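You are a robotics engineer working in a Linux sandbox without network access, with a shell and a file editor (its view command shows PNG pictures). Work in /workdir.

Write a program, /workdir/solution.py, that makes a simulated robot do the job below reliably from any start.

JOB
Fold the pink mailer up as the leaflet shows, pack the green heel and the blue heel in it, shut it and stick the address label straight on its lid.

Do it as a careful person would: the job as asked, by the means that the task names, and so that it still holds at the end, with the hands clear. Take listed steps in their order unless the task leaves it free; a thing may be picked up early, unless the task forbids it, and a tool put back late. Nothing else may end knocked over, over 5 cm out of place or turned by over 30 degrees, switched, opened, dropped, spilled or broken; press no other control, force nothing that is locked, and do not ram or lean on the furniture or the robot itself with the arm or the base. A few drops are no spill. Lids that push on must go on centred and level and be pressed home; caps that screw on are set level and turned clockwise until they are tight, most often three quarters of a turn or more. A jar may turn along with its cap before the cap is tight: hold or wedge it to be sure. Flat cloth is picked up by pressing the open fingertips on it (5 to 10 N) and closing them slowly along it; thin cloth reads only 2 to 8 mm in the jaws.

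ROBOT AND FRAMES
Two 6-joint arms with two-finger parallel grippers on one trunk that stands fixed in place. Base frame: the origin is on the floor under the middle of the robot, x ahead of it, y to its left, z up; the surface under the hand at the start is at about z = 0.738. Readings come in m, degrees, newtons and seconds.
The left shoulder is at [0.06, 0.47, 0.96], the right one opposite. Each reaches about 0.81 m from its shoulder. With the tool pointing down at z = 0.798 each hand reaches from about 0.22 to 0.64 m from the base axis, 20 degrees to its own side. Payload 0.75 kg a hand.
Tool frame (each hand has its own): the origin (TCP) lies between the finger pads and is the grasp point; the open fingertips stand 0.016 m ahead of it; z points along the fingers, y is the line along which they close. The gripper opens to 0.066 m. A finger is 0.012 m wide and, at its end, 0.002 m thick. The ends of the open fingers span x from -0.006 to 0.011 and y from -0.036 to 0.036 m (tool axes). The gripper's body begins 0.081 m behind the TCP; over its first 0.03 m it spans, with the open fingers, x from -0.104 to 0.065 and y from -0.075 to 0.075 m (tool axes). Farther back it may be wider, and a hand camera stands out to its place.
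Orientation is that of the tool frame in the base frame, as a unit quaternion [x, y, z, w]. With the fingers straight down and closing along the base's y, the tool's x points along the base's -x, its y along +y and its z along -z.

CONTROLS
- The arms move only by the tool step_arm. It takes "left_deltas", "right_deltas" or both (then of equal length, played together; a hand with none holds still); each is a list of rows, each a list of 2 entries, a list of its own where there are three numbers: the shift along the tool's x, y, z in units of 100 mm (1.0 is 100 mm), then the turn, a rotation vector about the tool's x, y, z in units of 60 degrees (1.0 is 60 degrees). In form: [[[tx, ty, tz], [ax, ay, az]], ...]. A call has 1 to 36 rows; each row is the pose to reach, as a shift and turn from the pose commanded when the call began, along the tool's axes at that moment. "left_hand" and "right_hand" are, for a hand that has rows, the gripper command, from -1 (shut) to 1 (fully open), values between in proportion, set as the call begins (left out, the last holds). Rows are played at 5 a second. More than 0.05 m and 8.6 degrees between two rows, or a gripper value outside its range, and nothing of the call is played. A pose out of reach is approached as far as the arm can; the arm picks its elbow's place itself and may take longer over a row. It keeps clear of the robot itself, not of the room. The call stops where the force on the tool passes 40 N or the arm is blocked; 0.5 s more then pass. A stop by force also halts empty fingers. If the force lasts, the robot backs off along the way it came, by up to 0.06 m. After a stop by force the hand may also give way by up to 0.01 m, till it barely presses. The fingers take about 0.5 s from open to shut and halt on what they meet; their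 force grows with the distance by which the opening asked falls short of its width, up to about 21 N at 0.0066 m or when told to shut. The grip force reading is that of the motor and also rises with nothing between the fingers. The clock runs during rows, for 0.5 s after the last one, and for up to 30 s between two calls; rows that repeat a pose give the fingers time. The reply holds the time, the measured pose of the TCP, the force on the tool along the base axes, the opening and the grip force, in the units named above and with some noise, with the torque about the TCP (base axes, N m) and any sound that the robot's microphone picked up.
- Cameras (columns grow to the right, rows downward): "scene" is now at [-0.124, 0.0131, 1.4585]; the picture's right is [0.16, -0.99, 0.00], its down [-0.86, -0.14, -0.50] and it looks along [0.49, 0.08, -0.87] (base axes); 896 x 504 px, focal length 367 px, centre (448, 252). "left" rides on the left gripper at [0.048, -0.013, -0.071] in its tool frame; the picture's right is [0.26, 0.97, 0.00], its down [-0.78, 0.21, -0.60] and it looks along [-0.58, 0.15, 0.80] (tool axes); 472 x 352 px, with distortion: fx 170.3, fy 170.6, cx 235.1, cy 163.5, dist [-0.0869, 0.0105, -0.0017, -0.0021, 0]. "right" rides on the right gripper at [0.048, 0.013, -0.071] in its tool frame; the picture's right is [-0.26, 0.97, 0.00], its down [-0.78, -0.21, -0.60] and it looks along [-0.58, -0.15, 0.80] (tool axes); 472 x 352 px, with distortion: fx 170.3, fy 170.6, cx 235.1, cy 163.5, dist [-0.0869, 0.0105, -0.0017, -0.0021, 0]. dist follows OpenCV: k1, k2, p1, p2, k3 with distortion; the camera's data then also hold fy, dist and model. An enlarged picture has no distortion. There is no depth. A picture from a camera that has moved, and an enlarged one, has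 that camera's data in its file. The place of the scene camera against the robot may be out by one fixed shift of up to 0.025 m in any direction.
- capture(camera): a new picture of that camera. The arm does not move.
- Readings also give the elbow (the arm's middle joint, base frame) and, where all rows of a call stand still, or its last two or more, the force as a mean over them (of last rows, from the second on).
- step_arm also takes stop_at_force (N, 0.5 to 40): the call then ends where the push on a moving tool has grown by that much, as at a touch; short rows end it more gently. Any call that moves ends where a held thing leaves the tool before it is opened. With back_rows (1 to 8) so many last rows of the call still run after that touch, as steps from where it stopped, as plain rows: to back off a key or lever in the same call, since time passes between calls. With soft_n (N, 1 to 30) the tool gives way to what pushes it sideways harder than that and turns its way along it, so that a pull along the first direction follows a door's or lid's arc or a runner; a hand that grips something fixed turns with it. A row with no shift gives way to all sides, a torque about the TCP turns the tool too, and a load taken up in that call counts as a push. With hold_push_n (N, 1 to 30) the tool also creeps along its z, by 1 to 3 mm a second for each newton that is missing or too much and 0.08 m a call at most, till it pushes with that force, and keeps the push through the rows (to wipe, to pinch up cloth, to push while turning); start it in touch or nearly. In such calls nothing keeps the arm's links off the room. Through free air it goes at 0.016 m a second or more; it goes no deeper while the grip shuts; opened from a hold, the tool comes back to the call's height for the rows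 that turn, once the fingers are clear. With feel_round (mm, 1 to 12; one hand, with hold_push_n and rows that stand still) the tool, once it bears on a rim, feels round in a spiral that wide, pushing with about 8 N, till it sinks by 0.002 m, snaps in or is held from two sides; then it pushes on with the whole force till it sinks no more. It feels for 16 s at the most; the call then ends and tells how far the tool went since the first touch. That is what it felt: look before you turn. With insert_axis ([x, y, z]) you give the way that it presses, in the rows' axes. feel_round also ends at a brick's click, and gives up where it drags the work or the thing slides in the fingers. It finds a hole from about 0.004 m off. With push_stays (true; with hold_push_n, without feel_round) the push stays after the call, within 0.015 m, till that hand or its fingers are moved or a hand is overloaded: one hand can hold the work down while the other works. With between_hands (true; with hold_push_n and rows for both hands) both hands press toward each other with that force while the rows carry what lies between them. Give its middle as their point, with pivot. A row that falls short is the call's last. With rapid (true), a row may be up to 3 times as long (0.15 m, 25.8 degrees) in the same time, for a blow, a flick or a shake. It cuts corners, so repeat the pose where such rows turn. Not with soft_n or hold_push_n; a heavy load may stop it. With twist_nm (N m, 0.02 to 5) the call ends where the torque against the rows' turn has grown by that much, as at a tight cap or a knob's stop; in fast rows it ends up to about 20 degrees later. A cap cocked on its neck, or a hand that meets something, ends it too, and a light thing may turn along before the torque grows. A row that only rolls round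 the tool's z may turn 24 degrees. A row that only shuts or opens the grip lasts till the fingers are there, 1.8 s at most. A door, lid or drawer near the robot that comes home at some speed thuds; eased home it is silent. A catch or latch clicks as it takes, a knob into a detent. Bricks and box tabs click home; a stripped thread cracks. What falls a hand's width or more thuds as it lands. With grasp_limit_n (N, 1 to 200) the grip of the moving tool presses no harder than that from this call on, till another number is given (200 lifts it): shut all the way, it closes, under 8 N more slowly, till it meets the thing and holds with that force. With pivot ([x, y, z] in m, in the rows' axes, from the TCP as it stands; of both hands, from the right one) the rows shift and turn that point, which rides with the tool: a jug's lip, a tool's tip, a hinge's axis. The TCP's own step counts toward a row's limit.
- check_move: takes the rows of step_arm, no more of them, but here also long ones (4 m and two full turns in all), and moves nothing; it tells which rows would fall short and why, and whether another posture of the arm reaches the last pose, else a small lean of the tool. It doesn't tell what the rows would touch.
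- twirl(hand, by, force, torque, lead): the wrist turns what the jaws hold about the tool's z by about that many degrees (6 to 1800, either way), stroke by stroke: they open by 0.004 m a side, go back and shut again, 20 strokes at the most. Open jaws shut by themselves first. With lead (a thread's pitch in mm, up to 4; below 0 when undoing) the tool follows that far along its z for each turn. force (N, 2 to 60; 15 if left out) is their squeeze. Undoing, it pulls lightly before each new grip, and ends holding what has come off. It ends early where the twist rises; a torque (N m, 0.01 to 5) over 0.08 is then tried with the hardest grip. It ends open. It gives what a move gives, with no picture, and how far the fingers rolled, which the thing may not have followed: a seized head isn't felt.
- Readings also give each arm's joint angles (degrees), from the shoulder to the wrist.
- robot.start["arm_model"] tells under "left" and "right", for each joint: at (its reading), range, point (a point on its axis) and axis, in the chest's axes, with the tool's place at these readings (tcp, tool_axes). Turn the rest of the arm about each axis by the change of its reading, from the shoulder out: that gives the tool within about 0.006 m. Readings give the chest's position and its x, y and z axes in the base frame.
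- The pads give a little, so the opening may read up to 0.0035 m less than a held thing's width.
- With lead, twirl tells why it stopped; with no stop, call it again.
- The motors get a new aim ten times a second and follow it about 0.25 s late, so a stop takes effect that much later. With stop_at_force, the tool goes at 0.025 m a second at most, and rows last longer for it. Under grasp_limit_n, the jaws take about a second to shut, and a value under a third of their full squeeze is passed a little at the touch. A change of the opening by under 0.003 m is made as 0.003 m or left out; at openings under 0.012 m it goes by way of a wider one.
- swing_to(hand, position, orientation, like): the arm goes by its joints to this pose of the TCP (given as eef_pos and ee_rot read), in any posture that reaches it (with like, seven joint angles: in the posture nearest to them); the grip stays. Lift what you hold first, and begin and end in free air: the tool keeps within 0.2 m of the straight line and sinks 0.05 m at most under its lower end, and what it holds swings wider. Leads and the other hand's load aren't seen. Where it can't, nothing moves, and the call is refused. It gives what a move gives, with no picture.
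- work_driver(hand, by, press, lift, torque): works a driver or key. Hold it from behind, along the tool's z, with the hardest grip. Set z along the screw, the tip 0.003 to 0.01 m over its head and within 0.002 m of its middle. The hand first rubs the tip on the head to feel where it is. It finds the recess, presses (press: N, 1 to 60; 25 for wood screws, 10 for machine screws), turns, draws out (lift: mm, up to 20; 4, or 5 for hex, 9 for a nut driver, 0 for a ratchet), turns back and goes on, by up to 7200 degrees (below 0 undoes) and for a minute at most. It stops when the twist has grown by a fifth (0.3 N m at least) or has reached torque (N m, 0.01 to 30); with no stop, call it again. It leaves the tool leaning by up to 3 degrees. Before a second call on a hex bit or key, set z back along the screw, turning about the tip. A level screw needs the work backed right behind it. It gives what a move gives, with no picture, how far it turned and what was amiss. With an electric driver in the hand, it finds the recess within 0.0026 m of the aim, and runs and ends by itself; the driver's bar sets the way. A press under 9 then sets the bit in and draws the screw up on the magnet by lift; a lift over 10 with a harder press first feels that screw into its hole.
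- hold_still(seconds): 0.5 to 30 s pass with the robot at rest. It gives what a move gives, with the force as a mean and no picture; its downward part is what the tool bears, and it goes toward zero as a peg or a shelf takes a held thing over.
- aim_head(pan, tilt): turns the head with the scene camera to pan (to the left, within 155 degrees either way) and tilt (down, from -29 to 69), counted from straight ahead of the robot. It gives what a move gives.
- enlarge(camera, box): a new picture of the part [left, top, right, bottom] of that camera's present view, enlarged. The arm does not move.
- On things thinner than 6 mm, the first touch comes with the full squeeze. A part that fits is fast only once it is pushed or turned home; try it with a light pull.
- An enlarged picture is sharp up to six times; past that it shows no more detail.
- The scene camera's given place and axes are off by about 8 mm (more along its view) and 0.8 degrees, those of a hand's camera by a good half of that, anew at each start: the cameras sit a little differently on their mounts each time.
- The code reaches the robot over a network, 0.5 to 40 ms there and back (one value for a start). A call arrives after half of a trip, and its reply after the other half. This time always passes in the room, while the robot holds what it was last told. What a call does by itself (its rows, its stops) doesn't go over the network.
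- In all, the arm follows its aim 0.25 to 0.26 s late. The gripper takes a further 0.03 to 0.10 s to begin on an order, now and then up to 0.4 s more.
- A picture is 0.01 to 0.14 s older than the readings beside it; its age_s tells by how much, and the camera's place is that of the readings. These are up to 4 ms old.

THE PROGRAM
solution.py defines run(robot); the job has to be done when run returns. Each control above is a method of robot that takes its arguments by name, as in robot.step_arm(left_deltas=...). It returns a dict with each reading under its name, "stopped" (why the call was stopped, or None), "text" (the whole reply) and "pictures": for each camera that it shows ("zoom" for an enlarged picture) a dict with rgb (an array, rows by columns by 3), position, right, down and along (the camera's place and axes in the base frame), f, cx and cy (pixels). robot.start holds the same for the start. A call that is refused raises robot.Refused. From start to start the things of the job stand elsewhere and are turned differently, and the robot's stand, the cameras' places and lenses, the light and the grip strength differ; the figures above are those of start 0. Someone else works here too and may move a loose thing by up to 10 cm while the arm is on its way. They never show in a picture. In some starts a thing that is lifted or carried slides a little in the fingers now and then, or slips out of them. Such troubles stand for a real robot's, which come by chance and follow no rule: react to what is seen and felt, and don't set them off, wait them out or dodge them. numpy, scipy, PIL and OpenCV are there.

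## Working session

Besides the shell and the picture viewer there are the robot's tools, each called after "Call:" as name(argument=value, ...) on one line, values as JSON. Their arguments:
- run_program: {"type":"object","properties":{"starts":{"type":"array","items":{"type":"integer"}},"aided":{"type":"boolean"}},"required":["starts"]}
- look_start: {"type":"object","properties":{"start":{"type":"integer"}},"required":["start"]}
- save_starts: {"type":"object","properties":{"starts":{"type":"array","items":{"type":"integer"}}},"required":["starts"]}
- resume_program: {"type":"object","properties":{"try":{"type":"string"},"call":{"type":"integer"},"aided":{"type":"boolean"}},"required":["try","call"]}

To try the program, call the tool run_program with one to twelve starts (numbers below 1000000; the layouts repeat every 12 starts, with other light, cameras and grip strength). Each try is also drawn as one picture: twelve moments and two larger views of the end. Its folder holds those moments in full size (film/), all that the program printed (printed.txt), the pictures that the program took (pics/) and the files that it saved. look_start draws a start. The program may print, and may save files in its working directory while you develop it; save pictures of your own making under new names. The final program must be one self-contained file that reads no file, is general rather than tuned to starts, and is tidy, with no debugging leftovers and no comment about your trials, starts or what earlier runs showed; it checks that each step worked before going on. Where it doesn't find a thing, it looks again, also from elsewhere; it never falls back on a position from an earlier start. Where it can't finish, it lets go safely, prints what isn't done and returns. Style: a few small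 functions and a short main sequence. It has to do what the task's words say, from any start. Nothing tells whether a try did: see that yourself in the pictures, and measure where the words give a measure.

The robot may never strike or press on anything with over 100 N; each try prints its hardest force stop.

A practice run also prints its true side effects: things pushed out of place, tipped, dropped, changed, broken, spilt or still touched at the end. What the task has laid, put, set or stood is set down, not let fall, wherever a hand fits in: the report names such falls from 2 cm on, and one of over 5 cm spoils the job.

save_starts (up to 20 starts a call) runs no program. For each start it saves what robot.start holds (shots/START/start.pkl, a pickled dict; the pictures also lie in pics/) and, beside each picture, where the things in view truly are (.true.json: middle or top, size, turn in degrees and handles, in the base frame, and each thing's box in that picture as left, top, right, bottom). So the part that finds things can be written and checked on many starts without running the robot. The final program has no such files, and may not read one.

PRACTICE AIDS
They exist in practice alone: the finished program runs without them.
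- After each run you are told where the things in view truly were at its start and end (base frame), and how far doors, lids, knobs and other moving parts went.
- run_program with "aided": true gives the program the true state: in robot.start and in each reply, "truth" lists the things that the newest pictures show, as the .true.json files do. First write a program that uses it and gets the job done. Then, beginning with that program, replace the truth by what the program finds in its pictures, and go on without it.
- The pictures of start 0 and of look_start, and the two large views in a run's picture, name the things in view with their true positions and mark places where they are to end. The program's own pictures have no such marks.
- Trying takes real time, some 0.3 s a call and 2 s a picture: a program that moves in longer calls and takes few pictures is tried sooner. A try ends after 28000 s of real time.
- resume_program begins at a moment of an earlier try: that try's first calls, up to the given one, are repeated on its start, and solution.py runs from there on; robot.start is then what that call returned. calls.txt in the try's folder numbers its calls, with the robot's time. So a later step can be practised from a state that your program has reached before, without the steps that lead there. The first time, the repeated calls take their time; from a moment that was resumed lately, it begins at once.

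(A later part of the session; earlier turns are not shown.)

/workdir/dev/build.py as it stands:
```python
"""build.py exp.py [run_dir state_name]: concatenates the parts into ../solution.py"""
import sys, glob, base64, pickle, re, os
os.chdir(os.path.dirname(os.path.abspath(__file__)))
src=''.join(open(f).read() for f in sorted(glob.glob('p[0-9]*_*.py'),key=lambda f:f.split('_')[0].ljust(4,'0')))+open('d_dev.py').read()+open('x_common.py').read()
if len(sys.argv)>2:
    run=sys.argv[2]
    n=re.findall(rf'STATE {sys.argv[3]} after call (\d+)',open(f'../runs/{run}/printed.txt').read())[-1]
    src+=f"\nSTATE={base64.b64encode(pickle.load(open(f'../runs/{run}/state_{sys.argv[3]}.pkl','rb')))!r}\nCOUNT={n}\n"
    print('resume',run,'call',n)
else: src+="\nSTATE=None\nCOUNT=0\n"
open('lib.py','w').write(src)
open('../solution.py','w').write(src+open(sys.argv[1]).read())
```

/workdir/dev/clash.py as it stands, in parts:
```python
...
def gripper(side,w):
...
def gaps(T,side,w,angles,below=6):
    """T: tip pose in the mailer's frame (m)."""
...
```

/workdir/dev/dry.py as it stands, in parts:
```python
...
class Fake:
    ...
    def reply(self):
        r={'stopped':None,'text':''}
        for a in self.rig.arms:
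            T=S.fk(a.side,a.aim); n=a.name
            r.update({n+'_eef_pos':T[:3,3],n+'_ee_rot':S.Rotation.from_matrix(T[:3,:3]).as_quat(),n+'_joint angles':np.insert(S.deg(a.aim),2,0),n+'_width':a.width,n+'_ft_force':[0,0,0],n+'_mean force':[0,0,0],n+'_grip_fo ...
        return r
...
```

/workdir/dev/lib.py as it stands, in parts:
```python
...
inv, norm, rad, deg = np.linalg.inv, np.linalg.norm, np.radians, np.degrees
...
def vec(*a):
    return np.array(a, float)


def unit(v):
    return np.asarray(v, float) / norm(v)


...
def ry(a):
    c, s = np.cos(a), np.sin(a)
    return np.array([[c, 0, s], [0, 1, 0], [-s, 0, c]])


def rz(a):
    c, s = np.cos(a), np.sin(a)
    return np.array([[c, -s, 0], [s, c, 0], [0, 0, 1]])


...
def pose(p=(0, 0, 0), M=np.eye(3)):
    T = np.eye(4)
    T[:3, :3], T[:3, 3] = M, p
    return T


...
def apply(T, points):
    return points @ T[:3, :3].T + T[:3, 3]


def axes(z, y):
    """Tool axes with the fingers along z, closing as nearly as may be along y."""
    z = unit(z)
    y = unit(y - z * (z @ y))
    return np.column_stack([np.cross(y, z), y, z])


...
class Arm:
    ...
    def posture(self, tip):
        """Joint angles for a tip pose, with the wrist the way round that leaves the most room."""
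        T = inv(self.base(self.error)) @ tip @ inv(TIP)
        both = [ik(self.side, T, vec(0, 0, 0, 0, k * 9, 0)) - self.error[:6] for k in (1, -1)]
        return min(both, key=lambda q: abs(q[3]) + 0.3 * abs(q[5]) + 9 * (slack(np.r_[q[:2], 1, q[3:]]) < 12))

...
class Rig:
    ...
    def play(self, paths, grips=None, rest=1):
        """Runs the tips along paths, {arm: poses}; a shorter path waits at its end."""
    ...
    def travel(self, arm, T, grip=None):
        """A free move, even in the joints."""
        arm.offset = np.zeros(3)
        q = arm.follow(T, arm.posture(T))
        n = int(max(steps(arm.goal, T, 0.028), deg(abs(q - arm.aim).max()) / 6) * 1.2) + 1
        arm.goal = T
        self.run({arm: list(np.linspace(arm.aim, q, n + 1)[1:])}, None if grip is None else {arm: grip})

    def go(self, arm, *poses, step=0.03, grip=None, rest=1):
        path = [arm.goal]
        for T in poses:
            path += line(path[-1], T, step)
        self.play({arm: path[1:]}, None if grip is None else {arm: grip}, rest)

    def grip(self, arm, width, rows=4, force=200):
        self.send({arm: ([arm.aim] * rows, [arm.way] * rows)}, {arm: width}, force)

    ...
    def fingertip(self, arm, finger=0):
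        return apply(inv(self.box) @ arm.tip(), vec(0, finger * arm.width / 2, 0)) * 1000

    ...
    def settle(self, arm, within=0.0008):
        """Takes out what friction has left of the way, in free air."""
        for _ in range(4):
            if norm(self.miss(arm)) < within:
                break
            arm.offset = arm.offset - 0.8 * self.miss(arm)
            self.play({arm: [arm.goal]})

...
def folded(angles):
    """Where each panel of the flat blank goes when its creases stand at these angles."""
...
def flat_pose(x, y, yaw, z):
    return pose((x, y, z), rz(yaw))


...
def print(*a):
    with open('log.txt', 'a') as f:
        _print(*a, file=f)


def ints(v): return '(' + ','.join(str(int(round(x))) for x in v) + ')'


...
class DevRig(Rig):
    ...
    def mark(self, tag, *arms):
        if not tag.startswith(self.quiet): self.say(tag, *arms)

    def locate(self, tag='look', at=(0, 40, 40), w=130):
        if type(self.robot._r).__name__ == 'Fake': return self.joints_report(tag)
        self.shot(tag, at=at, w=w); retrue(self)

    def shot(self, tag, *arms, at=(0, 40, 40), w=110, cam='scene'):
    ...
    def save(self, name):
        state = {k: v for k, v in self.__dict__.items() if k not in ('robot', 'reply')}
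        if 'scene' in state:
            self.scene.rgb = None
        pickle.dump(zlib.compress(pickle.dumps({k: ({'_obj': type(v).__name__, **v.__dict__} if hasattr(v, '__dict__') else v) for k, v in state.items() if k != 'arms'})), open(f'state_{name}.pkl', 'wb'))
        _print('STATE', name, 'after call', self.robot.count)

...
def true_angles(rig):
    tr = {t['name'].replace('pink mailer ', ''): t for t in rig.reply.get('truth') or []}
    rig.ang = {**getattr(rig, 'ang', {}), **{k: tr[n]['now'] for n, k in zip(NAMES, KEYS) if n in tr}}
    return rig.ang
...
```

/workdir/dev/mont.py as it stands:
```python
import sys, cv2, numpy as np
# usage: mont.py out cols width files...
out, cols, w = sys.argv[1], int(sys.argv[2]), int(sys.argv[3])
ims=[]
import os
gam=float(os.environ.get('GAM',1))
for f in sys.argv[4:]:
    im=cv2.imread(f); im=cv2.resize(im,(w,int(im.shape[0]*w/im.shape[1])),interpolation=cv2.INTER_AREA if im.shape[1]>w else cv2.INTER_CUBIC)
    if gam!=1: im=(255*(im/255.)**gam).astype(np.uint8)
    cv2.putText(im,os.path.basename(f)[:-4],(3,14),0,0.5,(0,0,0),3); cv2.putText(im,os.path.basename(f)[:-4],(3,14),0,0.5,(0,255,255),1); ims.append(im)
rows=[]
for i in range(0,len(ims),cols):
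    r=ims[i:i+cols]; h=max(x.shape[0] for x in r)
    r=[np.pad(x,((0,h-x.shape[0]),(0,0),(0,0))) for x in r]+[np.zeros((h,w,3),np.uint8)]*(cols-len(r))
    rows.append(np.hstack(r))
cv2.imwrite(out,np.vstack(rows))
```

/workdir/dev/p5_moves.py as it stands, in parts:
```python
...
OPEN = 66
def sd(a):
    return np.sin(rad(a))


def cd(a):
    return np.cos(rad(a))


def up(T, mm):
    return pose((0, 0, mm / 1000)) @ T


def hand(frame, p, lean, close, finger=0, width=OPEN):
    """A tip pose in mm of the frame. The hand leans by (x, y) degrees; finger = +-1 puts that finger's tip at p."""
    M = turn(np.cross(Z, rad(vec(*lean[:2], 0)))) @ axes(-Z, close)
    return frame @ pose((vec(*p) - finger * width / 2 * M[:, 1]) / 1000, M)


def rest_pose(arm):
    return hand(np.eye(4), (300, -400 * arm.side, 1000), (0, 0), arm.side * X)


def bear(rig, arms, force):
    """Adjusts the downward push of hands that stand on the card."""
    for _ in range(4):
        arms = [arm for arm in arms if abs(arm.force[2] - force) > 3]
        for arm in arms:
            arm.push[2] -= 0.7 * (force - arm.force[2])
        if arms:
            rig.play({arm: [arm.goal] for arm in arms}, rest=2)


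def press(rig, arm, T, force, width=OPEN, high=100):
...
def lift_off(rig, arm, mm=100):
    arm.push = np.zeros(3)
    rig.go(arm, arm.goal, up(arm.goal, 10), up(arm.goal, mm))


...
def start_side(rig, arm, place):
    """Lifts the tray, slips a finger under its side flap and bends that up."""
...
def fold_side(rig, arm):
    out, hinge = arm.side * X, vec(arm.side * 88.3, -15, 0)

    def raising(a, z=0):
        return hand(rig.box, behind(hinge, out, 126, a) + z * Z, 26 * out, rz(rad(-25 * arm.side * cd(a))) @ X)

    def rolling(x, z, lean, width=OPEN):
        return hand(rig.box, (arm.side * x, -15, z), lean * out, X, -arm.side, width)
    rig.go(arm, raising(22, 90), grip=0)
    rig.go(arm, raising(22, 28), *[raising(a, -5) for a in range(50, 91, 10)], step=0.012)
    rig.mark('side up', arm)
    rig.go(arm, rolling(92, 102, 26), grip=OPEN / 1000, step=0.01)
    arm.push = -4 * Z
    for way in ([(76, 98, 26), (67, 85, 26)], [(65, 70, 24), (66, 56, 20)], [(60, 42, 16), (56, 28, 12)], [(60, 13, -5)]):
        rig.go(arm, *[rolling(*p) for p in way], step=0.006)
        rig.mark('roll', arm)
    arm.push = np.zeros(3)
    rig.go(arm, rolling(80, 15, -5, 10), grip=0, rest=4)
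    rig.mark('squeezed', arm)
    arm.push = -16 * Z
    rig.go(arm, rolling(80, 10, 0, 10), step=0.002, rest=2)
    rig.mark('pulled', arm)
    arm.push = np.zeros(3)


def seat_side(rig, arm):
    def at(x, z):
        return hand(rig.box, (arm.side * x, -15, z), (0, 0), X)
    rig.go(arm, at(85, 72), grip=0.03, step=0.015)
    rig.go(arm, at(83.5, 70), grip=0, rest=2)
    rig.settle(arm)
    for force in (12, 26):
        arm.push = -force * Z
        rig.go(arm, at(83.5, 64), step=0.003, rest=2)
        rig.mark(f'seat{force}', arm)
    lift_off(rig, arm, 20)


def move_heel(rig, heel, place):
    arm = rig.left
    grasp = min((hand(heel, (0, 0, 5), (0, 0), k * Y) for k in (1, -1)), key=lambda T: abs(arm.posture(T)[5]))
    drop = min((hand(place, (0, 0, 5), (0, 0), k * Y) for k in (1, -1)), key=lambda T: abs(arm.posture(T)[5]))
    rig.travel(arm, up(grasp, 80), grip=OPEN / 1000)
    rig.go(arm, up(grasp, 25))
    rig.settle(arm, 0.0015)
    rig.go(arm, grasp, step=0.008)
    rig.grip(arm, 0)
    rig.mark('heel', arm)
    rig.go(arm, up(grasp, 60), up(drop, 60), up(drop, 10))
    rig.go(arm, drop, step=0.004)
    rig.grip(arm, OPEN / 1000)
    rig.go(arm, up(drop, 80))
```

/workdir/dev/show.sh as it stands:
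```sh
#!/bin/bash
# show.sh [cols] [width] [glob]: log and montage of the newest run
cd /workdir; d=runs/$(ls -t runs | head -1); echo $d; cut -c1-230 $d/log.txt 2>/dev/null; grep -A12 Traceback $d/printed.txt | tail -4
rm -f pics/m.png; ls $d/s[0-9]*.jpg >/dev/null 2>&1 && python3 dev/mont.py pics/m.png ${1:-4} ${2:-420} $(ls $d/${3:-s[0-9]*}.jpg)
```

View /workdir/pics/m.png

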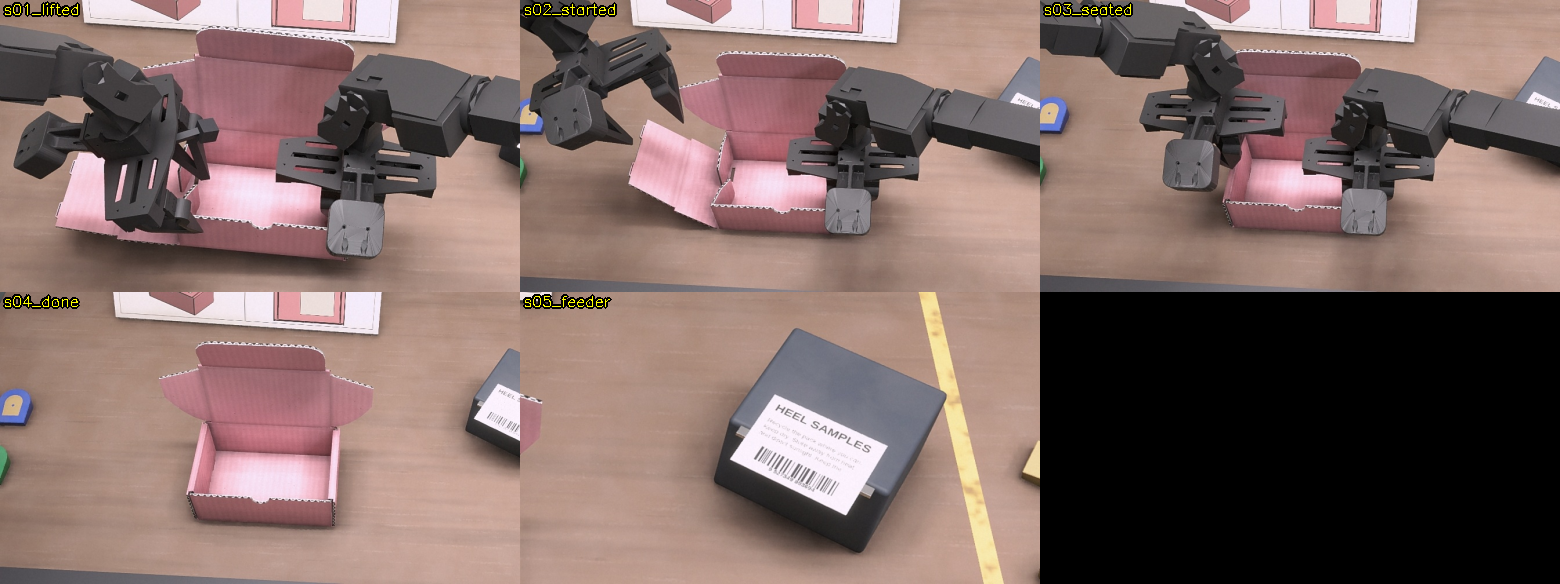

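```bash
cd /workdir/dev
python3 - <<'EOF'
s=open('p5_moves.py').read()
a=s.index('    arm.push = -16 * Z\n    rig.go(arm, rolling(80, 10'); 
s=s[:a]+'''

def seat_side(rig, arm):
    x = rig.fingertip(arm)[0]

    def at(inward, y, z, twist):
        return hand(rig.box, (x - arm.side * inward, y, z), (0, 0), rz(rad(-arm.side * twist)) @ X)
    rig.go(arm, at(0, -15, 74, 0), grip=0.03, step=0.015)
    rig.go(arm, at(2, -30, 71, 40), grip=0, rest=2)
    rig.settle(arm)
    arm.push = -24 * Z
    rig.go(arm, at(2, -30, 64, 40), step=0.003, rest=3)
    rig.mark('seat', arm)
    lift_off(rig, arm, 20)


def move_heel(rig, heel, place):
    arm = rig.left

    def on(T, k):
        return hand(T @ pose(M=rz(k * np.pi / 2)), (0, 0, 9), (0, -7), X)
    grasp = min((on(heel, k) for k in (1, -1)), key=lambda T: abs(arm.posture(T)[5] + 1))
    drop = on(place, 0)
    rig.travel(arm, up(grasp, 80), grip=OPEN / 1000)
    rig.go(arm, up(grasp, 25))
    rig.settle(arm, 0.0015)
    rig.go(arm, grasp, step=0.008)
    rig.grip(arm, 0)
    rig.mark('heel', arm)
    rig.go(arm, up(grasp, 100))
    rig.travel(arm, pose(-0.012 * place[:3, 1]) @ up(drop, 100))
    rig.go(arm, up(drop, 40), up(drop, 10))
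    rig.go(arm, drop, step=0.004)
    rig.mark('placed', arm)
    rig.grip(arm, 0.054)
    rig.go(arm, up(drop, 40), pose(-0.012 * place[:3, 1]) @ up(drop, 100))


def on_panel(rig, name, angles):
    """The frame in which a panel keeps the coordinates it has in the flat blank."""
    T = folded(angles)[name]
    return rig.box @ pose(T[:3, 3] / 1000, T[:3, :3])


def tuck_wings(rig):
    def at(arm, lid, wing, back=0):
        frame = on_panel(rig, ('wing', arm.side), {('back', 0): 88, ('lid', 0): lid, ('wing', arm.side): wing})
        along = unit((-arm.side * sd(20), -cd(20), sd(8) * sd(wing)))
        return frame @ pose((vec(arm.side * 113, 177, 1.5) - back * along) / 1000, axes(along, arm.side * Z))

    def both(*stages, grip=None, rest=1):
        rig.play({arm: [at(arm, *stage) for stage in stages] for arm in rig.arms}, grip and dict.fromkeys(rig.arms, grip), rest)
    for arm in rig.arms:
        rig.travel(arm, pose(0.1 * arm.side * rig.box[:3, 0]) @ at(arm, 0, 0, 50), grip=0.04)
        rig.go(arm, at(arm, 0, 0, 50))
    both(*[(0, 0, back) for back in (35, 20, 10, 0)])
    both((0, 0), grip=1e-9, rest=3)
    rig.mark('wings', *rig.arms)
    both(*[(0, wing) for wing in range(5, 101, 5)])
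    rig.shot('bent', *rig.arms)
    for lids in ((3, 6, 9, 12, 15, 18), (22, 26, 30, 34, 38)):
        both(*[(lid, 100) for lid in lids])
        rig.mark('lid', *rig.arms)
    both((38, 100), (38, 95), grip=0.024)
    both(*[(38, 95, back) for back in (10, 25, 45, 65)])


def shut_lid(rig):
    arm = rig.left

    def at(lid, tuck, lean, z=0):
        p = apply(folded({('back', 0): 88, ('lid', 0): lid, ('tuck', 0): tuck})['tuck', 0], vec(0, np.interp(tuck, (30, 100), (266, 257)), 0))
        return hand(rig.box, p + z * Z, (0, -lean), -Y, 1, 46)
    rig.travel(arm, at(30, 10, 20, 40), grip=0.046)
    for stages in ([(35, 20, 20), (40, 40, 15), (40, 60, 10)], [(40, 80, 5), (40, 100, 2), (42, 114, 2)], [(48, 114, 8), (55, 114, 14)], [(61, 112, 20), (67, 110, 25)]):
        rig.go(arm, *[at(*stage) for stage in stages], step=0.006)
        rig.mark('tuck', arm)
    rig.shot('tucked', arm)
    rig.go(arm, up(arm.goal, 50), grip=0.06, step=0.012)
    rig.mark('free', arm)
    rig.go(arm, hand(rig.box, (0, -25, 125), (0, 0), -Y), grip=0.01)
    for z in (85, 70, 62):
        arm.push = -6 * Z
        rig.go(arm, hand(rig.box, (0, -35, z), (0, 0), -Y), step=0.006, rest=2)
        rig.mark('shut', arm)
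    lift_off(rig, arm)
'''
open('p5_moves.py','w').write(s)
EOF
cat > e19.py <<'EOF'

@guarded
def run(rig, L, R):
    z = rig.box[2, 3]; rig.quiet = ('heel',)
    seat_side(rig, L); rig.locate('seated')
    R.push = np.zeros(3); rig.grip(R, .03); rig.go(R, up(R.goal, 70)); rig.go(R, pose((-.02, -.08, .08)) @ R.goal); rig.go(L, pose((-.02, .05, .03)) @ L.goal)
    for x, side in ((.359, 1), (.458, -1)):
        move_heel(rig, flat_pose(x, .501, 0, z), rig.box @ pose((side * .028, -.005, .003)))
    rig.go(L, pose((-.02, .12, .05)) @ L.goal); rig.locate('packed'); rig.save('p')
    tuck_wings(rig); rig.locate('wings'); rig.save('q')
    rig.travel(L, rest_pose(L))
    press(rig, R, hand(rig.box, (86, -20, 66), (30, 0), -Y), 18, 30); rig.locate('held'); rig.save('r')
    shut_lid(rig); lift_off(rig, R); rig.travel(L, rest_pose(L)); rig.locate('shut'); rig.save('s')
EOF
python3 build.py e19.py 051_start3 o && python3 dry.py 12 2>&1 | tail -14 | grep -v STATE
cat > t3.py <<'EOF'
from clash import *
T0={('front',0):89,('back',0):88,('tuck',0):17,**{(k,s):90 for k in('front ear','back ear','outer','top','inner') for s in(1,-1)}}
for side in (1,-1):
  for lid,wing,back,w in [(0,0,30,40),(0,0,0,40),(0,30,0,3),(0,60,0,3),(0,100,0,3),(38,100,0,24),(38,95,45,24)]:
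    ang={**T0,('lid',0):lid,('wing',side):wing}
    F=folded(ang)['wing',side]; F=pose(F[:3,3]/1000,F[:3,:3])
    along=unit((-side*sd(20),-cd(20),sd(8)*sd(wing)))
    T=F@pose((vec(side*113,177,1.5)-back*along)/1000,axes(along,side*Z))
    P=np.vstack(list(gripper(side,w).values()))@T[:3,:3].T+T[:3,3]*1000
    print(side,lid,wing,back,'minx %.0f'%(side*P[:,0]).min(),gaps(T,side,w,ang))
EOF
python3 t3.py
```

```text
resume 051_start3 call 344
# seated l q3>112 |q4|<1 q5 43..53 q6 -136..-94 q2<25
# packed l q3>91 |q4|<7 q5 41..69 q6 -135..-4 q2<37
# packed r q3>47 |q4|<1 q5 73..79 q6 -117..-115 q2<56
# wings l q3>103 |q4|<100 q5 34..66 q6 -133..161 q2<18
# wings r q3>52 |q4|<69 q5 52..75 q6 -114..128 q2<47
# held l q3>119 |q4|<81 q5 55..83 q6 105..149 q2<6
# held r q3>80 |q4|<63 q5 34..61 q6 -53..121 q2<38
# shut l q3>89 |q4|<29 q5 44..83 q6 105..171 q2<27
# shut r q3>80 |q4|<31 q5 34..47 q6 -53..-43 q2<37
dry ok, s 151.0
1 0 0 30 minx 58 
1 0 0 0 minx 47 
1 0 30 0 minx 44 f+1/wingr -0@z127; f-1/wingr -0@z126
1 0 60 0 minx 47 f+1/wingr -1@z143; f-1/wingr -0@z125
1 0 100 0 minx 1 f+1/wingr -1@z148; f-1/wingr -0@z127
1 38 100 0 minx 1 
1 38 95 45 minx 13 
-1 0 0 30 minx 58 
-1 0 0 0 minx 47 
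-1 0 30 0 minx 44 f+1/wingl -0@z126; f-1/wingl -0@z127
-1 0 60 0 minx 47 f+1/wingl -0@z125; f-1/wingl -1@z143
-1 0 100 0 minx 1 f+1/wingl -0@z127; f-1/wingl -1@z148
-1 38 100 0 minx 1 
-1 38 95 45 minx 13 
```

```bash
cd /workdir/dev && python3 - <<'EOF'
s=open('p5_moves.py').read()
s=s.replace("""        along = unit((-arm.side * sd(20), -cd(20), sd(8) * sd(wing)))
        return frame @ pose((vec(arm.side * 113, 177, 1.5) - back * along) / 1000, axes(along, arm.side * Z))""","""        M = ry(rad(0.15 * arm.side * wing)) @ axes(vec(-arm.side * sd(20), -cd(20), sd(8) * sd(wing)), arm.side * Z)
        return frame @ pose((vec(arm.side * 113, 177, 1.5) - back * M[:, 2]) / 1000, M)""")
s=s.replace("range(5, 101, 5)","range(8, 99, 5)").replace("(lid, 100)","(lid, 98)").replace("(38, 100)","(38, 98)")
open('p5_moves.py','w').write(s)
EOF
python3 build.py e19.py 051_start3 o && python3 dry.py 12 2>&1 | tail -14 | grep 'wings\|dry'
```

```text
resume 051_start3 call 344
# wings l q3>103 |q4|<108 q5 26..66 q6 -133..151 q2<16
# wings r q3>60 |q4|<72 q5 47..75 q6 -114..116 q2<43
dry ok, s 151.2
```

Call:
resume_program(try="051_start3", call=344, aided=true)

```text
start 3: the program ran to its end; ended at 688 s after 48 calls; force stops 0; side effects: sp box right dust is still touched; sp box left dust is still touched; picture: runs/052_start3/film.png
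truly, at the start (base frame, m): pink mailer middle [0.337, 0.037, 0.745], turned -104.0 degrees; green heel middle [0.36, 0.385, 0.753], turned -7.0 degrees; pink mailer inside top [0.341, 0.036, 0.747], turned -104.0 degrees; blue heel middle [0.531, 0.244, 0.753], turned 15.0 degrees; address label middle [0.428, -0.192, 0.819], turned -121.0 degrees; pink mailer right outer wall middle [0.308, -0.078, 0.745], turned to -0.0 degrees (shut 90.0, open 0.0); pink mailer right back ear middle [0.391, -0.089, 0.745], turned to 0.0 degrees (shut 90.0, open 0.0); pink mailer right wall top middle [0.3, -0.111, 0.745], turned to 0.0 degrees (shut 90.0, open 0.0); pink mailer back wall middle [0.419, 0.016, 0.745], turned to -0.0 degrees (shut 90.0, open 0.0); pink mailer right inner wall middle [0.292, -0.143, 0.745], turned to 0.0 degrees (shut 90.0, open 0.0); pink mailer right front ear middle [0.23, -0.048, 0.745], turned to -0.0 degrees (shut 90.0, open 0.0); pink mailer right lid wing middle [0.476, -0.101, 0.745], turned to 0.0 degrees (shut 90.0, open 0.0); pink mailer front wall middle [0.256, 0.058, 0.745], turned to 0.0 degrees (shut 90.0, open 0.0); pink mailer lid middle [0.5, -0.004, 0.745], turned to -0.0 degrees (shut 90.0, open 0.0); label feeder middle [0.469, -0.217, 0.781], turned -121.0 degrees; pink mailer left back ear middle [0.445, 0.122, 0.745], turned to 0.0 degrees (shut 90.0, open 0.0)
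truly, at the end (base frame, m): pink mailer middle [0.321, -0.074, 0.746], turned -35.0 degrees; green heel middle [0.34, 0.097, 0.753], turned 179.0 degrees; blue heel middle [0.341, 0.154, 0.753], turned -179.0 degrees; address label middle [0.428, -0.192, 0.819], turned -121.0 degrees; pink mailer right lid wing middle [0.401, -0.103, 0.855], turned to 76.0 degrees (shut 90.0, open 0.0); pink mailer left lid wing middle [0.266, -0.008, 0.854], turned to 73.4 degrees (shut 90.0, open 0.0); pink mailer left inner wall middle [0.244, -0.02, 0.805], turned to 75.9 degrees (shut 90.0, open 0.0); pink mailer right wall top middle [0.391, -0.123, 0.807], turned to 88.8 degrees (shut 90.0, open 0.0); pink mailer left wall top middle [0.219, -0.002, 0.797], turned to 43.0 degrees (shut 90.0, open 0.0); pink mailer right inner wall middle [0.388, -0.121, 0.777], turned to 90.5 degrees (shut 90.0, open 0.0); pink mailer right outer wall middle [0.393, -0.125, 0.777], turned to 89.5 degrees (shut 90.0, open 0.0); pink mailer left front ear middle [0.235, -0.051, 0.775], turned to 91.6 degrees (shut 90.0, open 0.0); pink mailer left back ear middle [0.268, 0.0, 0.774], turned to 87.1 degrees (shut 90.0, open 0.0); pink mailer left outer wall middle [0.234, -0.013, 0.77], turned to 52.8 degrees (shut 90.0, open 0.0); pink mailer right front ear middle [0.373, -0.148, 0.775], turned to 89.5 degrees (shut 90.0, open 0.0); pink mailer lid middle [0.346, -0.038, 0.858], turned to 9.9 degrees (shut 90.0, open 0.0)
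truly, parts that move: pink mailer right outer wall turns from 90 (shut) to 0 (open) degrees: -0 at the start, -0 to 90.3 on the way, 89.5 at the end; pink mailer right back ear turns from 90 (shut) to 0 (open) degrees: 0 at the start, 0 to 0 on the way, 0 at the end; pink mailer right wall top turns from 90 (shut) to 0 (open) degrees: 0 at the start, 0 to 90.1 on the way, 88.8 at the end; pink mailer back wall turns from 90 (shut) to 0 (open) degrees: -0 at the start, -0 to 90.4 on the way, 90.4 at the end; pink mailer right inner wall turns from 90 (shut) to 0 (open) degrees: 0 at the start, 0 to 90.9 on the way, 90.5 at the end; pink mailer right front ear turns from 90 (shut) to 0 (open) degrees: -0 at the start, -0 to 89.8 on the way, 89.5 at the end; pink mailer right lid wing turns from 90 (shut) to 0 (open) degrees: 0 at the start, 0 to 86 on the way, 76 at the end; pink mailer front wall turns from 90 (shut) to 0 (open) degrees: 0 at the start, 0 to 89.6 on the way, 89.6 at the end
STATE p after call 379
```

```bash
cd /workdir && sed -i 's/if n in tr and abs(tr\[n\]\[.now.\]) > 0.6)/if n in tr and abs(tr[n]["now"]) > 1.6 and (k in "LT" or abs(tr[n]["now"] - 90) > 2.6))/' dev/d_dev.py; dev/show.sh 3 520 | sed -E 's/ [lr](fe|be|o|t|i)(89|90|91)//g'
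```

```text
runs/052_start3
seat | l (-89,-32,66) m(-2,-2,2) F(-4,-3,30) w0.0 g23.7 | F90 lt69 li109 | off -4.4 -0.7 -0.5
seated | F90 lbe84 lo51 lt51 li64 | off -4.4 -0.7 -0.5
placed | l (27,-4,11) m(-1,1,-1) F(2,1,1) w44.9 g32.5 | F90 B90 L1 T5 lbe87 lo49 lt51 li63 lw1 | off 181.8 -18.5 56.6
placed | l (-29,-4,11) m(-1,1,-1) F(2,1,2) w44.9 g32.3 | F90 B90 T5 lbe87 lo49 lt51 li63 lw1 | off 181.9 -18.4 57.0
packed | F90 B90 T5 lbe87 lo49 lt51 li63 lw1 | off 181.9 -18.4 57.0
wings | l (-112,59,122) m(1,1,-2) F(-3,3,0) w1.8 g31.7 | r (114,58,122) m(1,0,-3) F(4,13,0) w1.8 g32.0 | T6 lbe87 lo49 lt51 li63 | off 0.6 0.9 0.1 t2
bent | l (-78,18,125) m(-6,-5,-1) F(-12,5,2) w2.5 g32.1 | r (85,22,124) m(13,0,-2) F(8,8,0) w2.8 g31.9 | L1 T6 lbe85 lt54 li64 lw80 rw84 | off 5.2 -8.7 1.4 t4
lid | l (-79,-1,113) m(-7,-6,1) F(-14,7,3) w2.8 g32.2 | r (83,5,113) m(11,1,1) F(8,6,-1) w2.5 g32.2 | L13 lbe86 lt55 li65 lw80 rw86 | off 4.0 -3.0 2.3
lid | l (-75,-9,105) m(-3,0,13) F(-3,-6,20) w5.3 g32.2 | r (86,-4,103) m(14,5,12) F(7,4,10) w2.3 g31.6 | L22 lo56 lt11 li108 lw82 rw85 | off 5.3 -4.4 1.4
FAILED the left hand cannot reach [ 0.2 -0.1  0.9] [ 86.  67.  27. -45. 107. 118.]
failed | l (-77,-8,86) m(-3,1,-5) F(7,-10,-1) w24.6 g0.6 | r (77,-8,93) m(3,2,1) F(-1,-4,2) w24.6 g0.5 | lfe92 lbe87 lo53 lt43 li76 lw73 rw76 | off 0.9 -17.6 -1.8
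```

View /workdir/pics/m.png

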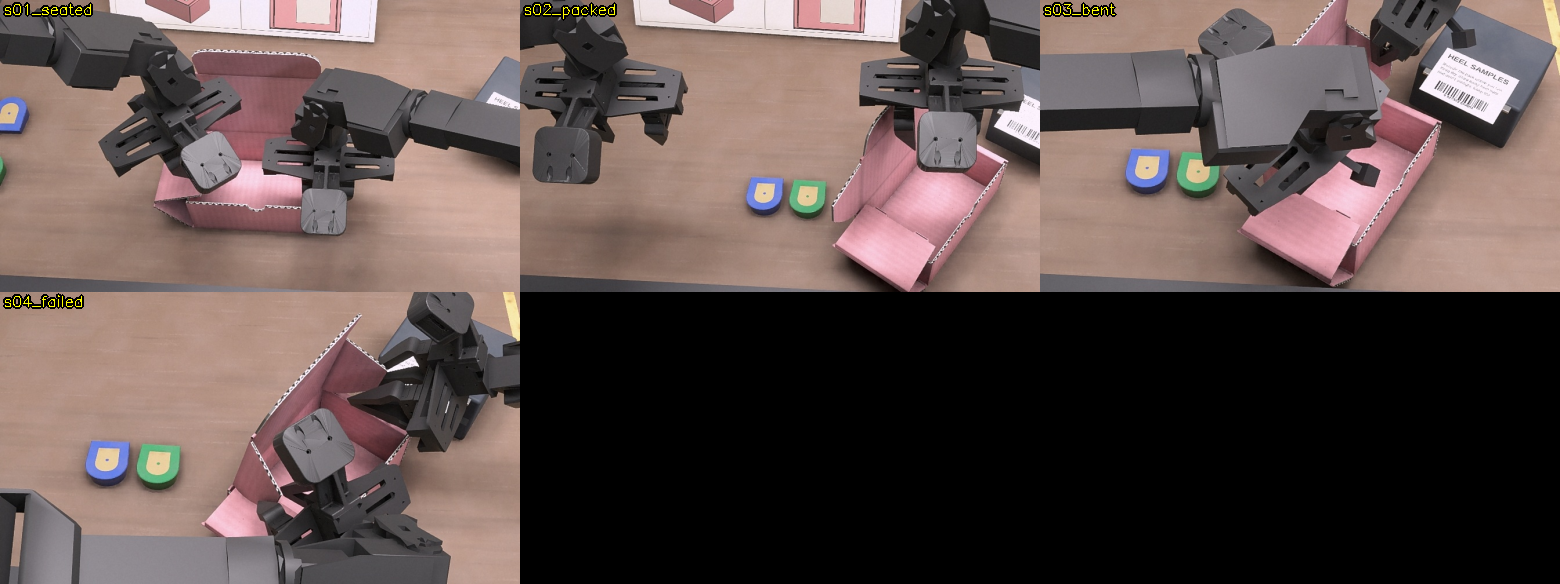

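```bash
cd /workdir/dev
cat > e20.py <<'EOF'

@guarded
def run(rig, L, R):
    def at(z, lean, ly=0, y=-15): return hand(rig.box, (-89, y, z), (-lean, ly), X)
    def say(t):
        a = true_angles(rig); print(t, ints(rig.fingertip(L)), ints(rig.box[:3, :3].T @ L.force), L.width * 1000, L.squeeze, [a[k, -1] for k in ('outer', 'top', 'inner')])
    say('0')
    for lean in (-5, -10, -15):
        L.push = -8 * Z; rig.go(L, at(14, lean), rest=2); say(f'lean{lean}')
    rig.go(L, at(14, -4), rest=2); say('back')
    for f in (20, 28, 34):
        L.push = -f * Z; rig.go(L, at(13, -4), rest=2); say(f'push{f}')
    L.push = -5 * Z; rig.go(L, at(12, -4), rest=2)
    rig.grip(L, 0, force=6); say('g6')
    rig.go(L, at(22, 0), step=.003, rest=2); say('up')
    for f, z in ((6, 16), (4, 12), (3, 9), (2, 7)):
        rig.grip(L, 0, force=f); rig.go(L, at(z, 0), step=.002, rest=2); say(f'down g{f}')
EOF
python3 build.py e20.py 051_start3 o
```

```text
resume 051_start3 call 344
```

Call:
resume_program(try="051_start3", call=344, aided=true)

```text
start 3: the program ran to its end; ended at 611 s after 18 calls; force stops 0; side effects: sp box right side is still touched; sp box right inner is still touched; sp box left side is still touched; sp box left inner is still touched; picture: runs/053_start3/film.png
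truly, at the start (base frame, m): pink mailer middle [0.337, 0.037, 0.745], turned -104.0 degrees; green heel middle [0.36, 0.385, 0.753], turned -7.0 degrees; pink mailer inside top [0.341, 0.036, 0.747], turned -104.0 degrees; blue heel middle [0.531, 0.244, 0.753], turned 15.0 degrees; address label middle [0.428, -0.192, 0.819], turned -121.0 degrees; pink mailer right outer wall middle [0.308, -0.078, 0.745], turned to -0.0 degrees (shut 90.0, open 0.0); pink mailer right back ear middle [0.391, -0.089, 0.745], turned to 0.0 degrees (shut 90.0, open 0.0); pink mailer right wall top middle [0.3, -0.111, 0.745], turned to 0.0 degrees (shut 90.0, open 0.0); pink mailer back wall middle [0.419, 0.016, 0.745], turned to -0.0 degrees (shut 90.0, open 0.0); pink mailer right inner wall middle [0.292, -0.143, 0.745], turned to 0.0 degrees (shut 90.0, open 0.0); pink mailer right front ear middle [0.23, -0.048, 0.745], turned to -0.0 degrees (shut 90.0, open 0.0); pink mailer right lid wing middle [0.476, -0.101, 0.745], turned to 0.0 degrees (shut 90.0, open 0.0); pink mailer front wall middle [0.256, 0.058, 0.745], turned to 0.0 degrees (shut 90.0, open 0.0); pink mailer lid middle [0.5, -0.004, 0.745], turned to -0.0 degrees (shut 90.0, open 0.0); label feeder middle [0.469, -0.217, 0.781], turned -121.0 degrees; pink mailer left back ear middle [0.445, 0.122, 0.745], turned to 0.0 degrees (shut 90.0, open 0.0)
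truly, at the end (base frame, m): pink mailer middle [0.349, 0.122, 0.745], turned -90.0 degrees; green heel middle [0.359, 0.501, 0.753], turned 0.0 degrees; pink mailer inside top [0.353, 0.122, 0.747], turned -90.0 degrees; blue heel middle [0.458, 0.501, 0.753], turned 1.0 degrees; address label middle [0.428, -0.192, 0.819], turned -121.0 degrees; pink mailer right front ear middle [0.319, 0.037, 0.775], turned to 89.5 degrees (shut 90.0, open 0.0); pink mailer left front ear middle [0.318, 0.207, 0.775], turned to 89.5 degrees (shut 90.0, open 0.0); pink mailer right outer wall middle [0.35, 0.034, 0.776], turned to 89.6 degrees (shut 90.0, open 0.0); pink mailer right inner wall middle [0.35, 0.04, 0.776], turned to 88.3 degrees (shut 90.0, open 0.0); pink mailer left outer wall middle [0.348, 0.211, 0.776], turned to 89.7 degrees (shut 90.0, open 0.0); pink mailer left inner wall middle [0.348, 0.204, 0.777], turned to 99.9 degrees (shut 90.0, open 0.0); pink mailer right wall top middle [0.35, 0.037, 0.806], turned to 92.2 degrees (shut 90.0, open 0.0); pink mailer left wall top middle [0.348, 0.207, 0.807], turned to 80.4 degrees (shut 90.0, open 0.0); pink mailer front wall middle [0.295, 0.122, 0.775], turned to 89.6 degrees (shut 90.0, open 0.0); pink mailer back wall middle [0.404, 0.123, 0.776], turned to 89.0 degrees (shut 90.0, open 0.0); pink mailer left lid wing middle [0.404, 0.222, 0.859], turned to 0.0 degrees (shut 90.0, open 0.0)
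truly, parts that move: pink mailer right outer wall turns from 90 (shut) to 0 (open) degrees: -0 at the start, -0 to 90.3 on the way, 89.6 at the end; pink mailer right back ear turns from 90 (shut) to 0 (open) degrees: 0 at the start, 0 to 0 on the way, 0 at the end; pink mailer right wall top turns from 90 (shut) to 0 (open) degrees: 0 at the start, 0 to 92.4 on the way, 92.2 at the end; pink mailer back wall turns from 90 (shut) to 0 (open) degrees: -0 at the start, -0 to 89 on the way, 89 at the end; pink mailer right inner wall turns from 90 (shut) to 0 (open) degrees: 0 at the start, 0 to 90.4 on the way, 88.3 at the end; pink mailer right front ear turns from 90 (shut) to 0 (open) degrees: -0 at the start, -0 to 89.8 on the way, 89.5 at the end; pink mailer right lid wing turns from 90 (shut) to 0 (open) degrees: 0 at the start, 0 to 0 on the way, 0 at the end; pink mailer front wall turns from 90 (shut) to 0 (open) degrees: 0 at the start, 0 to 89.6 on the way, 89.6 at the end
```

```bash
cd /workdir && dev/show.sh 3 520
```

```text
runs/053_start3
0 (-89,-15,14) (-3,1,14) 8.3 32.3 [90.0, 71.4, 108.8]
lean-5 (-89,-15,14) (-3,-4,6) 8.5 32.0 [90.4, 76.7, 103.6]
   ! heard: click, click
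lean-10 (-89,-14,16) (-11,-7,12) 9.9 32.2 [90.4, 80.5, 99.9]
lean-15 (-90,-10,18) (-25,-8,13) 13.100000000000001 31.9 [90.4, 81.1, 99.4]
back (-88,-15,13) (7,5,-1) 8.5 32.1 [90.3, 80.4, 100.0]
push20 (-88,-15,12) (3,2,14) 8.5 32.2 [90.3, 80.4, 100.0]
push28 (-88,-15,12) (3,1,18) 8.5 31.7 [90.3, 80.4, 100.0]
push34 (-88,-14,12) (0,-1,25) 8.5 32.0 [90.4, 80.4, 100.0]
g6 (-88,-15,12) (0,-3,10) 9.0 8.2 [90.3, 80.4, 99.9]
up (-88,-17,19) (8,4,-6) 9.0 8.1 [89.7, 80.4, 99.9]
down g6 (-88,-16,13) (5,2,1) 9.0 7.7 [89.7, 80.4, 99.9]
down g4 (-88,-16,12) (2,0,7) 9.2 4.1 [89.7, 80.4, 99.9]
down g3 (-89,-16,9) (3,1,8) 9.2 3.7 [89.7, 80.4, 99.9]
down g2 (-88,-15,7) (3,2,5) 9.2 2.6 [89.7, 80.4, 99.9]
```

```bash
cd /workdir/dev
python3 - <<'EOF'
s=open('p5_moves.py').read()
s=s.replace("""def bear(rig""","""def aside(rig, arm, T):
    \"\"\"T moved up and out to where the hand can turn clear of the mailer.\"\"\"
    x, y, z = apply(inv(rig.box), T[:3, 3])
    return pose(apply(rig.box, vec(arm.side * max(arm.side * x, 0.2), min(y, 0.06), max(z, 0.15))), T[:3, :3])


def come(rig, arm, T, width=None):
    rig.go(arm, aside(rig, arm, arm.goal), rest=0)
    rig.travel(arm, aside(rig, arm, T), width and width / 1000)


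def bear(rig""",1)
s=s.replace("""    rig.mark('squeezed', arm)
""","""    rig.mark('squeezed', arm)
    x = arm.side * rig.fingertip(arm)[0] - 5
    for _ in range(4):
        arm.push = -8 * Z
        rig.go(arm, rolling(x, 14, -11, 10), grip=0, rest=3)
        rig.mark('rocked', arm)
        if 'click' in rig.reply['text']:
            break
        rig.grip(arm, 0, force=5)
        rig.go(arm, rolling(x, 14, 5, 10))
        rig.grip(arm, 0)
    arm.push = np.zeros(3)
    rig.go(arm, rolling(x, 14, 0, 10))
""")
s=s.replace("""    rig.travel(arm, up(grasp, 80), grip=OPEN / 1000)
    rig.go(arm, up(grasp, 25))""","""    come(rig, arm, grasp, OPEN)
    rig.go(arm, up(grasp, 25))""")
s=s.replace("""    rig.go(arm, up(grasp, 100))
    rig.travel(arm, pose(-0.012 * place[:3, 1]) @ up(drop, 100))
    rig.go(arm, up(drop, 40), up(drop, 10))""","""    over = pose(-0.008 * place[:3, 1]) @ up(drop, 80)
    outside = pose(-0.2 * place[:3, 0]) @ over
    rig.go(arm, up(grasp, 40))
    rig.travel(arm, pose(up(grasp, 60)[:3, 3], drop[:3, :3]))
    rig.go(arm, outside, over, up(drop, 40), up(drop, 10))""")
s=s.replace("""    rig.go(arm, up(drop, 40), pose(-0.012 * place[:3, 1]) @ up(drop, 100))""","""    rig.go(arm, up(drop, 40), over, outside)""")
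s=s.replace("ry(rad(0.15 * arm.side * wing))","ry(rad(0.02 * arm.side * wing))").replace("sd(8) * sd(wing)","sd(14) * sd(wing)").replace("113, 177, 1.5","112, 181, 1.5")
s=s.replace("""        rig.travel(arm, pose(0.1 * arm.side * rig.box[:3, 0]) @ at(arm, 0, 0, 50), grip=0.04)
""","""        come(rig, arm, at(arm, 0, 0, 50), 40)
""")
s=s.replace("""    both(*[(0, wing) for wing in range(8, 99, 5)])
""","""    both(*[(0, wing) for wing in range(5, 51, 5)], rest=0)
    for arm in rig.arms:
        arm.push = -4 * arm.side * rig.box[:3, 0]
    both(*[(0, wing) for wing in range(53, 99, 5)])
""")
s=s.replace("""    both((38, 98), (38, 95), grip=0.024)""","""    for arm in rig.arms:
        arm.push = np.zeros(3)
    both((38, 98), (38, 95), grip=0.024)""")
s=s.replace("""    rig.travel(arm, at(30, 10, 20, 40), grip=0.046)
""","""    come(rig, arm, at(30, 10, 20, 40), 46)
    rig.go(arm, at(30, 10, 20, 40))
""")
open('p5_moves.py','w').write(s)
EOF
cat > e19.py <<'EOF'

@guarded
def run(rig, L, R):
    z = rig.box[2, 3]; rig.quiet = ('heel', 'under', 'down', 'side up', 'roll')
    start_side(rig, L, flat_pose(.35, .12, -np.pi / 2, z)); rig.locate('started')
    fold_side(rig, L); seat_side(rig, L); rig.locate('seated')
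    R.push = np.zeros(3); rig.grip(R, .03); rig.go(R, up(R.goal, 70)); rig.go(R, aside(rig, R, R.goal)); rig.save('o')
    for x, side in ((.359, 1), (.458, -1)):
        move_heel(rig, flat_pose(x, .501, 0, z), rig.box @ pose((side * .028, -.005, .003)))
    rig.locate('packed'); rig.save('p')
    tuck_wings(rig); rig.locate('wings'); rig.save('q')
    rig.go(L, aside(rig, L, L.goal)); T = hand(rig.box, (86, -20, 66), (30, 0), -Y); come(rig, R, T)
    press(rig, R, T, 18, 30, 15); rig.locate('held'); rig.save('r')
    shut_lid(rig); lift_off(rig, R); rig.travel(L, rest_pose(L)); rig.locate('shut'); rig.save('s')
EOF
python3 build.py e19.py 050_start3 n && python3 dry.py 12 2>&1 | tail -3 | grep -v STATE
```

```text
resume 050_start3 call 325
  File "/workdir/solution.py", line 261, in play
    raise Failed(f'the {arm.name} hand cannot reach {T[:3, 3].round(3)} {deg(q).round()}')
sol.Failed: the left hand cannot reach [0.3 0.4 0.8] [ 11.   0. 138.  20.  35. 172.]
```

Call:
resume_program(try="050_start3", call=325, aided=true)

```text
start 3: the program ran to its end; ended at 608 s after 34 calls; force stops 0; side effects: sp box right side is still touched; sp box right inner is still touched; sp box left side is still touched; sp box left inner is still touched; picture: runs/054_start3/film.png
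truly, at the start (base frame, m): pink mailer middle [0.337, 0.037, 0.745], turned -104.0 degrees; green heel middle [0.36, 0.385, 0.753], turned -7.0 degrees; pink mailer inside top [0.341, 0.036, 0.747], turned -104.0 degrees; blue heel middle [0.531, 0.244, 0.753], turned 15.0 degrees; address label middle [0.428, -0.192, 0.819], turned -121.0 degrees; pink mailer right outer wall middle [0.308, -0.078, 0.745], turned to -0.0 degrees (shut 90.0, open 0.0); pink mailer right back ear middle [0.391, -0.089, 0.745], turned to 0.0 degrees (shut 90.0, open 0.0); pink mailer right wall top middle [0.3, -0.111, 0.745], turned to 0.0 degrees (shut 90.0, open 0.0); pink mailer back wall middle [0.419, 0.016, 0.745], turned to -0.0 degrees (shut 90.0, open 0.0); pink mailer right inner wall middle [0.292, -0.143, 0.745], turned to 0.0 degrees (shut 90.0, open 0.0); pink mailer right front ear middle [0.23, -0.048, 0.745], turned to -0.0 degrees (shut 90.0, open 0.0); pink mailer right lid wing middle [0.476, -0.101, 0.745], turned to 0.0 degrees (shut 90.0, open 0.0); pink mailer front wall middle [0.256, 0.058, 0.745], turned to 0.0 degrees (shut 90.0, open 0.0); pink mailer lid middle [0.5, -0.004, 0.745], turned to -0.0 degrees (shut 90.0, open 0.0); label feeder middle [0.469, -0.217, 0.781], turned -121.0 degrees; pink mailer left back ear middle [0.445, 0.122, 0.745], turned to 0.0 degrees (shut 90.0, open 0.0)
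truly, at the end (base frame, m): pink mailer middle [0.349, 0.123, 0.748], turned -90.0 degrees; green heel middle [0.359, 0.501, 0.753], turned 0.0 degrees; pink mailer inside top [0.353, 0.123, 0.749], turned -90.0 degrees; blue heel middle [0.458, 0.501, 0.753], turned 1.0 degrees; address label middle [0.428, -0.192, 0.819], turned -121.0 degrees; pink mailer right front ear middle [0.319, 0.038, 0.775], turned to 89.6 degrees (shut 90.0, open 0.0); pink mailer left front ear middle [0.318, 0.208, 0.779], turned to 89.5 degrees (shut 90.0, open 0.0); pink mailer right inner wall middle [0.349, 0.041, 0.776], turned to 88.6 degrees (shut 90.0, open 0.0); pink mailer right outer wall middle [0.349, 0.034, 0.776], turned to 90.0 degrees (shut 90.0, open 0.0); pink mailer left outer wall middle [0.349, 0.211, 0.78], turned to 89.6 degrees (shut 90.0, open 0.0); pink mailer left inner wall middle [0.349, 0.205, 0.781], turned to 96.7 degrees (shut 90.0, open 0.0); pink mailer right wall top middle [0.349, 0.037, 0.806], turned to 91.9 degrees (shut 90.0, open 0.0); pink mailer left wall top middle [0.349, 0.207, 0.811], turned to 83.7 degrees (shut 90.0, open 0.0); pink mailer left back ear middle [0.379, 0.208, 0.779], turned to 89.5 degrees (shut 90.0, open 0.0); pink mailer front wall middle [0.295, 0.122, 0.778], turned to 89.6 degrees (shut 90.0, open 0.0); pink mailer back wall middle [0.403, 0.123, 0.778], turned to 89.0 degrees (shut 90.0, open 0.0)
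truly, parts that move: pink mailer right outer wall turns from 90 (shut) to 0 (open) degrees: -0 at the start, -0 to 90.4 on the way, 90 at the end; pink mailer right back ear turns from 90 (shut) to 0 (open) degrees: 0 at the start, 0 to 0 on the way, 0 at the end; pink mailer right wall top turns from 90 (shut) to 0 (open) degrees: 0 at the start, 0 to 91.9 on the way, 91.9 at the end; pink mailer back wall turns from 90 (shut) to 0 (open) degrees: -0 at the start, -0 to 89 on the way, 89 at the end; pink mailer right inner wall turns from 90 (shut) to 0 (open) degrees: 0 at the start, 0 to 90.9 on the way, 88.6 at the end; pink mailer right front ear turns from 90 (shut) to 0 (open) degrees: -0 at the start, -0 to 89.9 on the way, 89.6 at the end; pink mailer right lid wing turns from 90 (shut) to 0 (open) degrees: 0 at the start, 0 to 1.4 on the way, 1.4 at the end; pink mailer front wall turns from 90 (shut) to 0 (open) degrees: 0 at the start, 0 to 89.6 on the way, 89.6 at the end
```

```bash
cd /workdir && dev/show.sh 3 520 's0[4-9]*'
```

```text
runs/054_start3
lifted | r (88,-16,12) m(3,-1,-2) F(-9,4,-3) w8.3 g31.7 | lfe104 lbe80 | off 1.5 -1.0 0.0 t5
started | lfe104 lo43 | off 1.0 0.0 0.0
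squeezed | l (-89,-15,15) m(-4,0,0) F(-10,-6,4) w8.7 g31.7 | lt69 li111 | off -4.4 -1.0 -0.5
rocked | l (-90,-14,17) m(-1,1,2) F(-12,-6,10) w11.5 g31.8 | lt77 li103 | off -3.8 -1.0 -0.7 t1
   ! heard: click, click
rocked | l (-89,-15,16) m(0,0,1) F(-9,-6,10) w10.1 g31.7 | lt81 li99 | off -3.6 0.2 -0.9 t2
rocked | l (-88,-15,16) m(1,0,1) F(-9,-5,11) w9.9 g32.2 | lt82 li98 | off -3.4 0.0 -0.7 t3
rocked | l (-88,-15,15) m(1,0,0) F(-7,-5,10) w9.4 g31.7 | lt84 li97 | off -3.6 0.0 -0.7 t3
   ! stopped in row 4 (left hand): the held thing left the tool; the commanded pose is now the measured one
FAILED stopped in row 4 (left hand): the held thing left the tool; the commanded pose is now the measured one
failed | l (-88,-18,10) m(1,-3,-4) F(0,-3,1) w9.9 g6.9 | r (82,-16,14) m(-1,-1,0) F(-7,3,3) w8.3 g32.8 | lt84 li97 | off -4.4 -1.0 0.1 t1ls: cannot access 'runs/054_start3/s0[4-9]*.jpg': No such file or directory
Traceback (most recent call last):
  File "/workdir/dev/mont.py", line 16, in <module>
    cv2.imwrite(out,np.vstack(rows))
                    ~~~~~~~~~^^^^^^
ValueError: need at least one array to concatenate
```

View /workdir/pics/m.png

```text
The path /workdir/pics/m.png does not exist. Please provide a valid path.
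```

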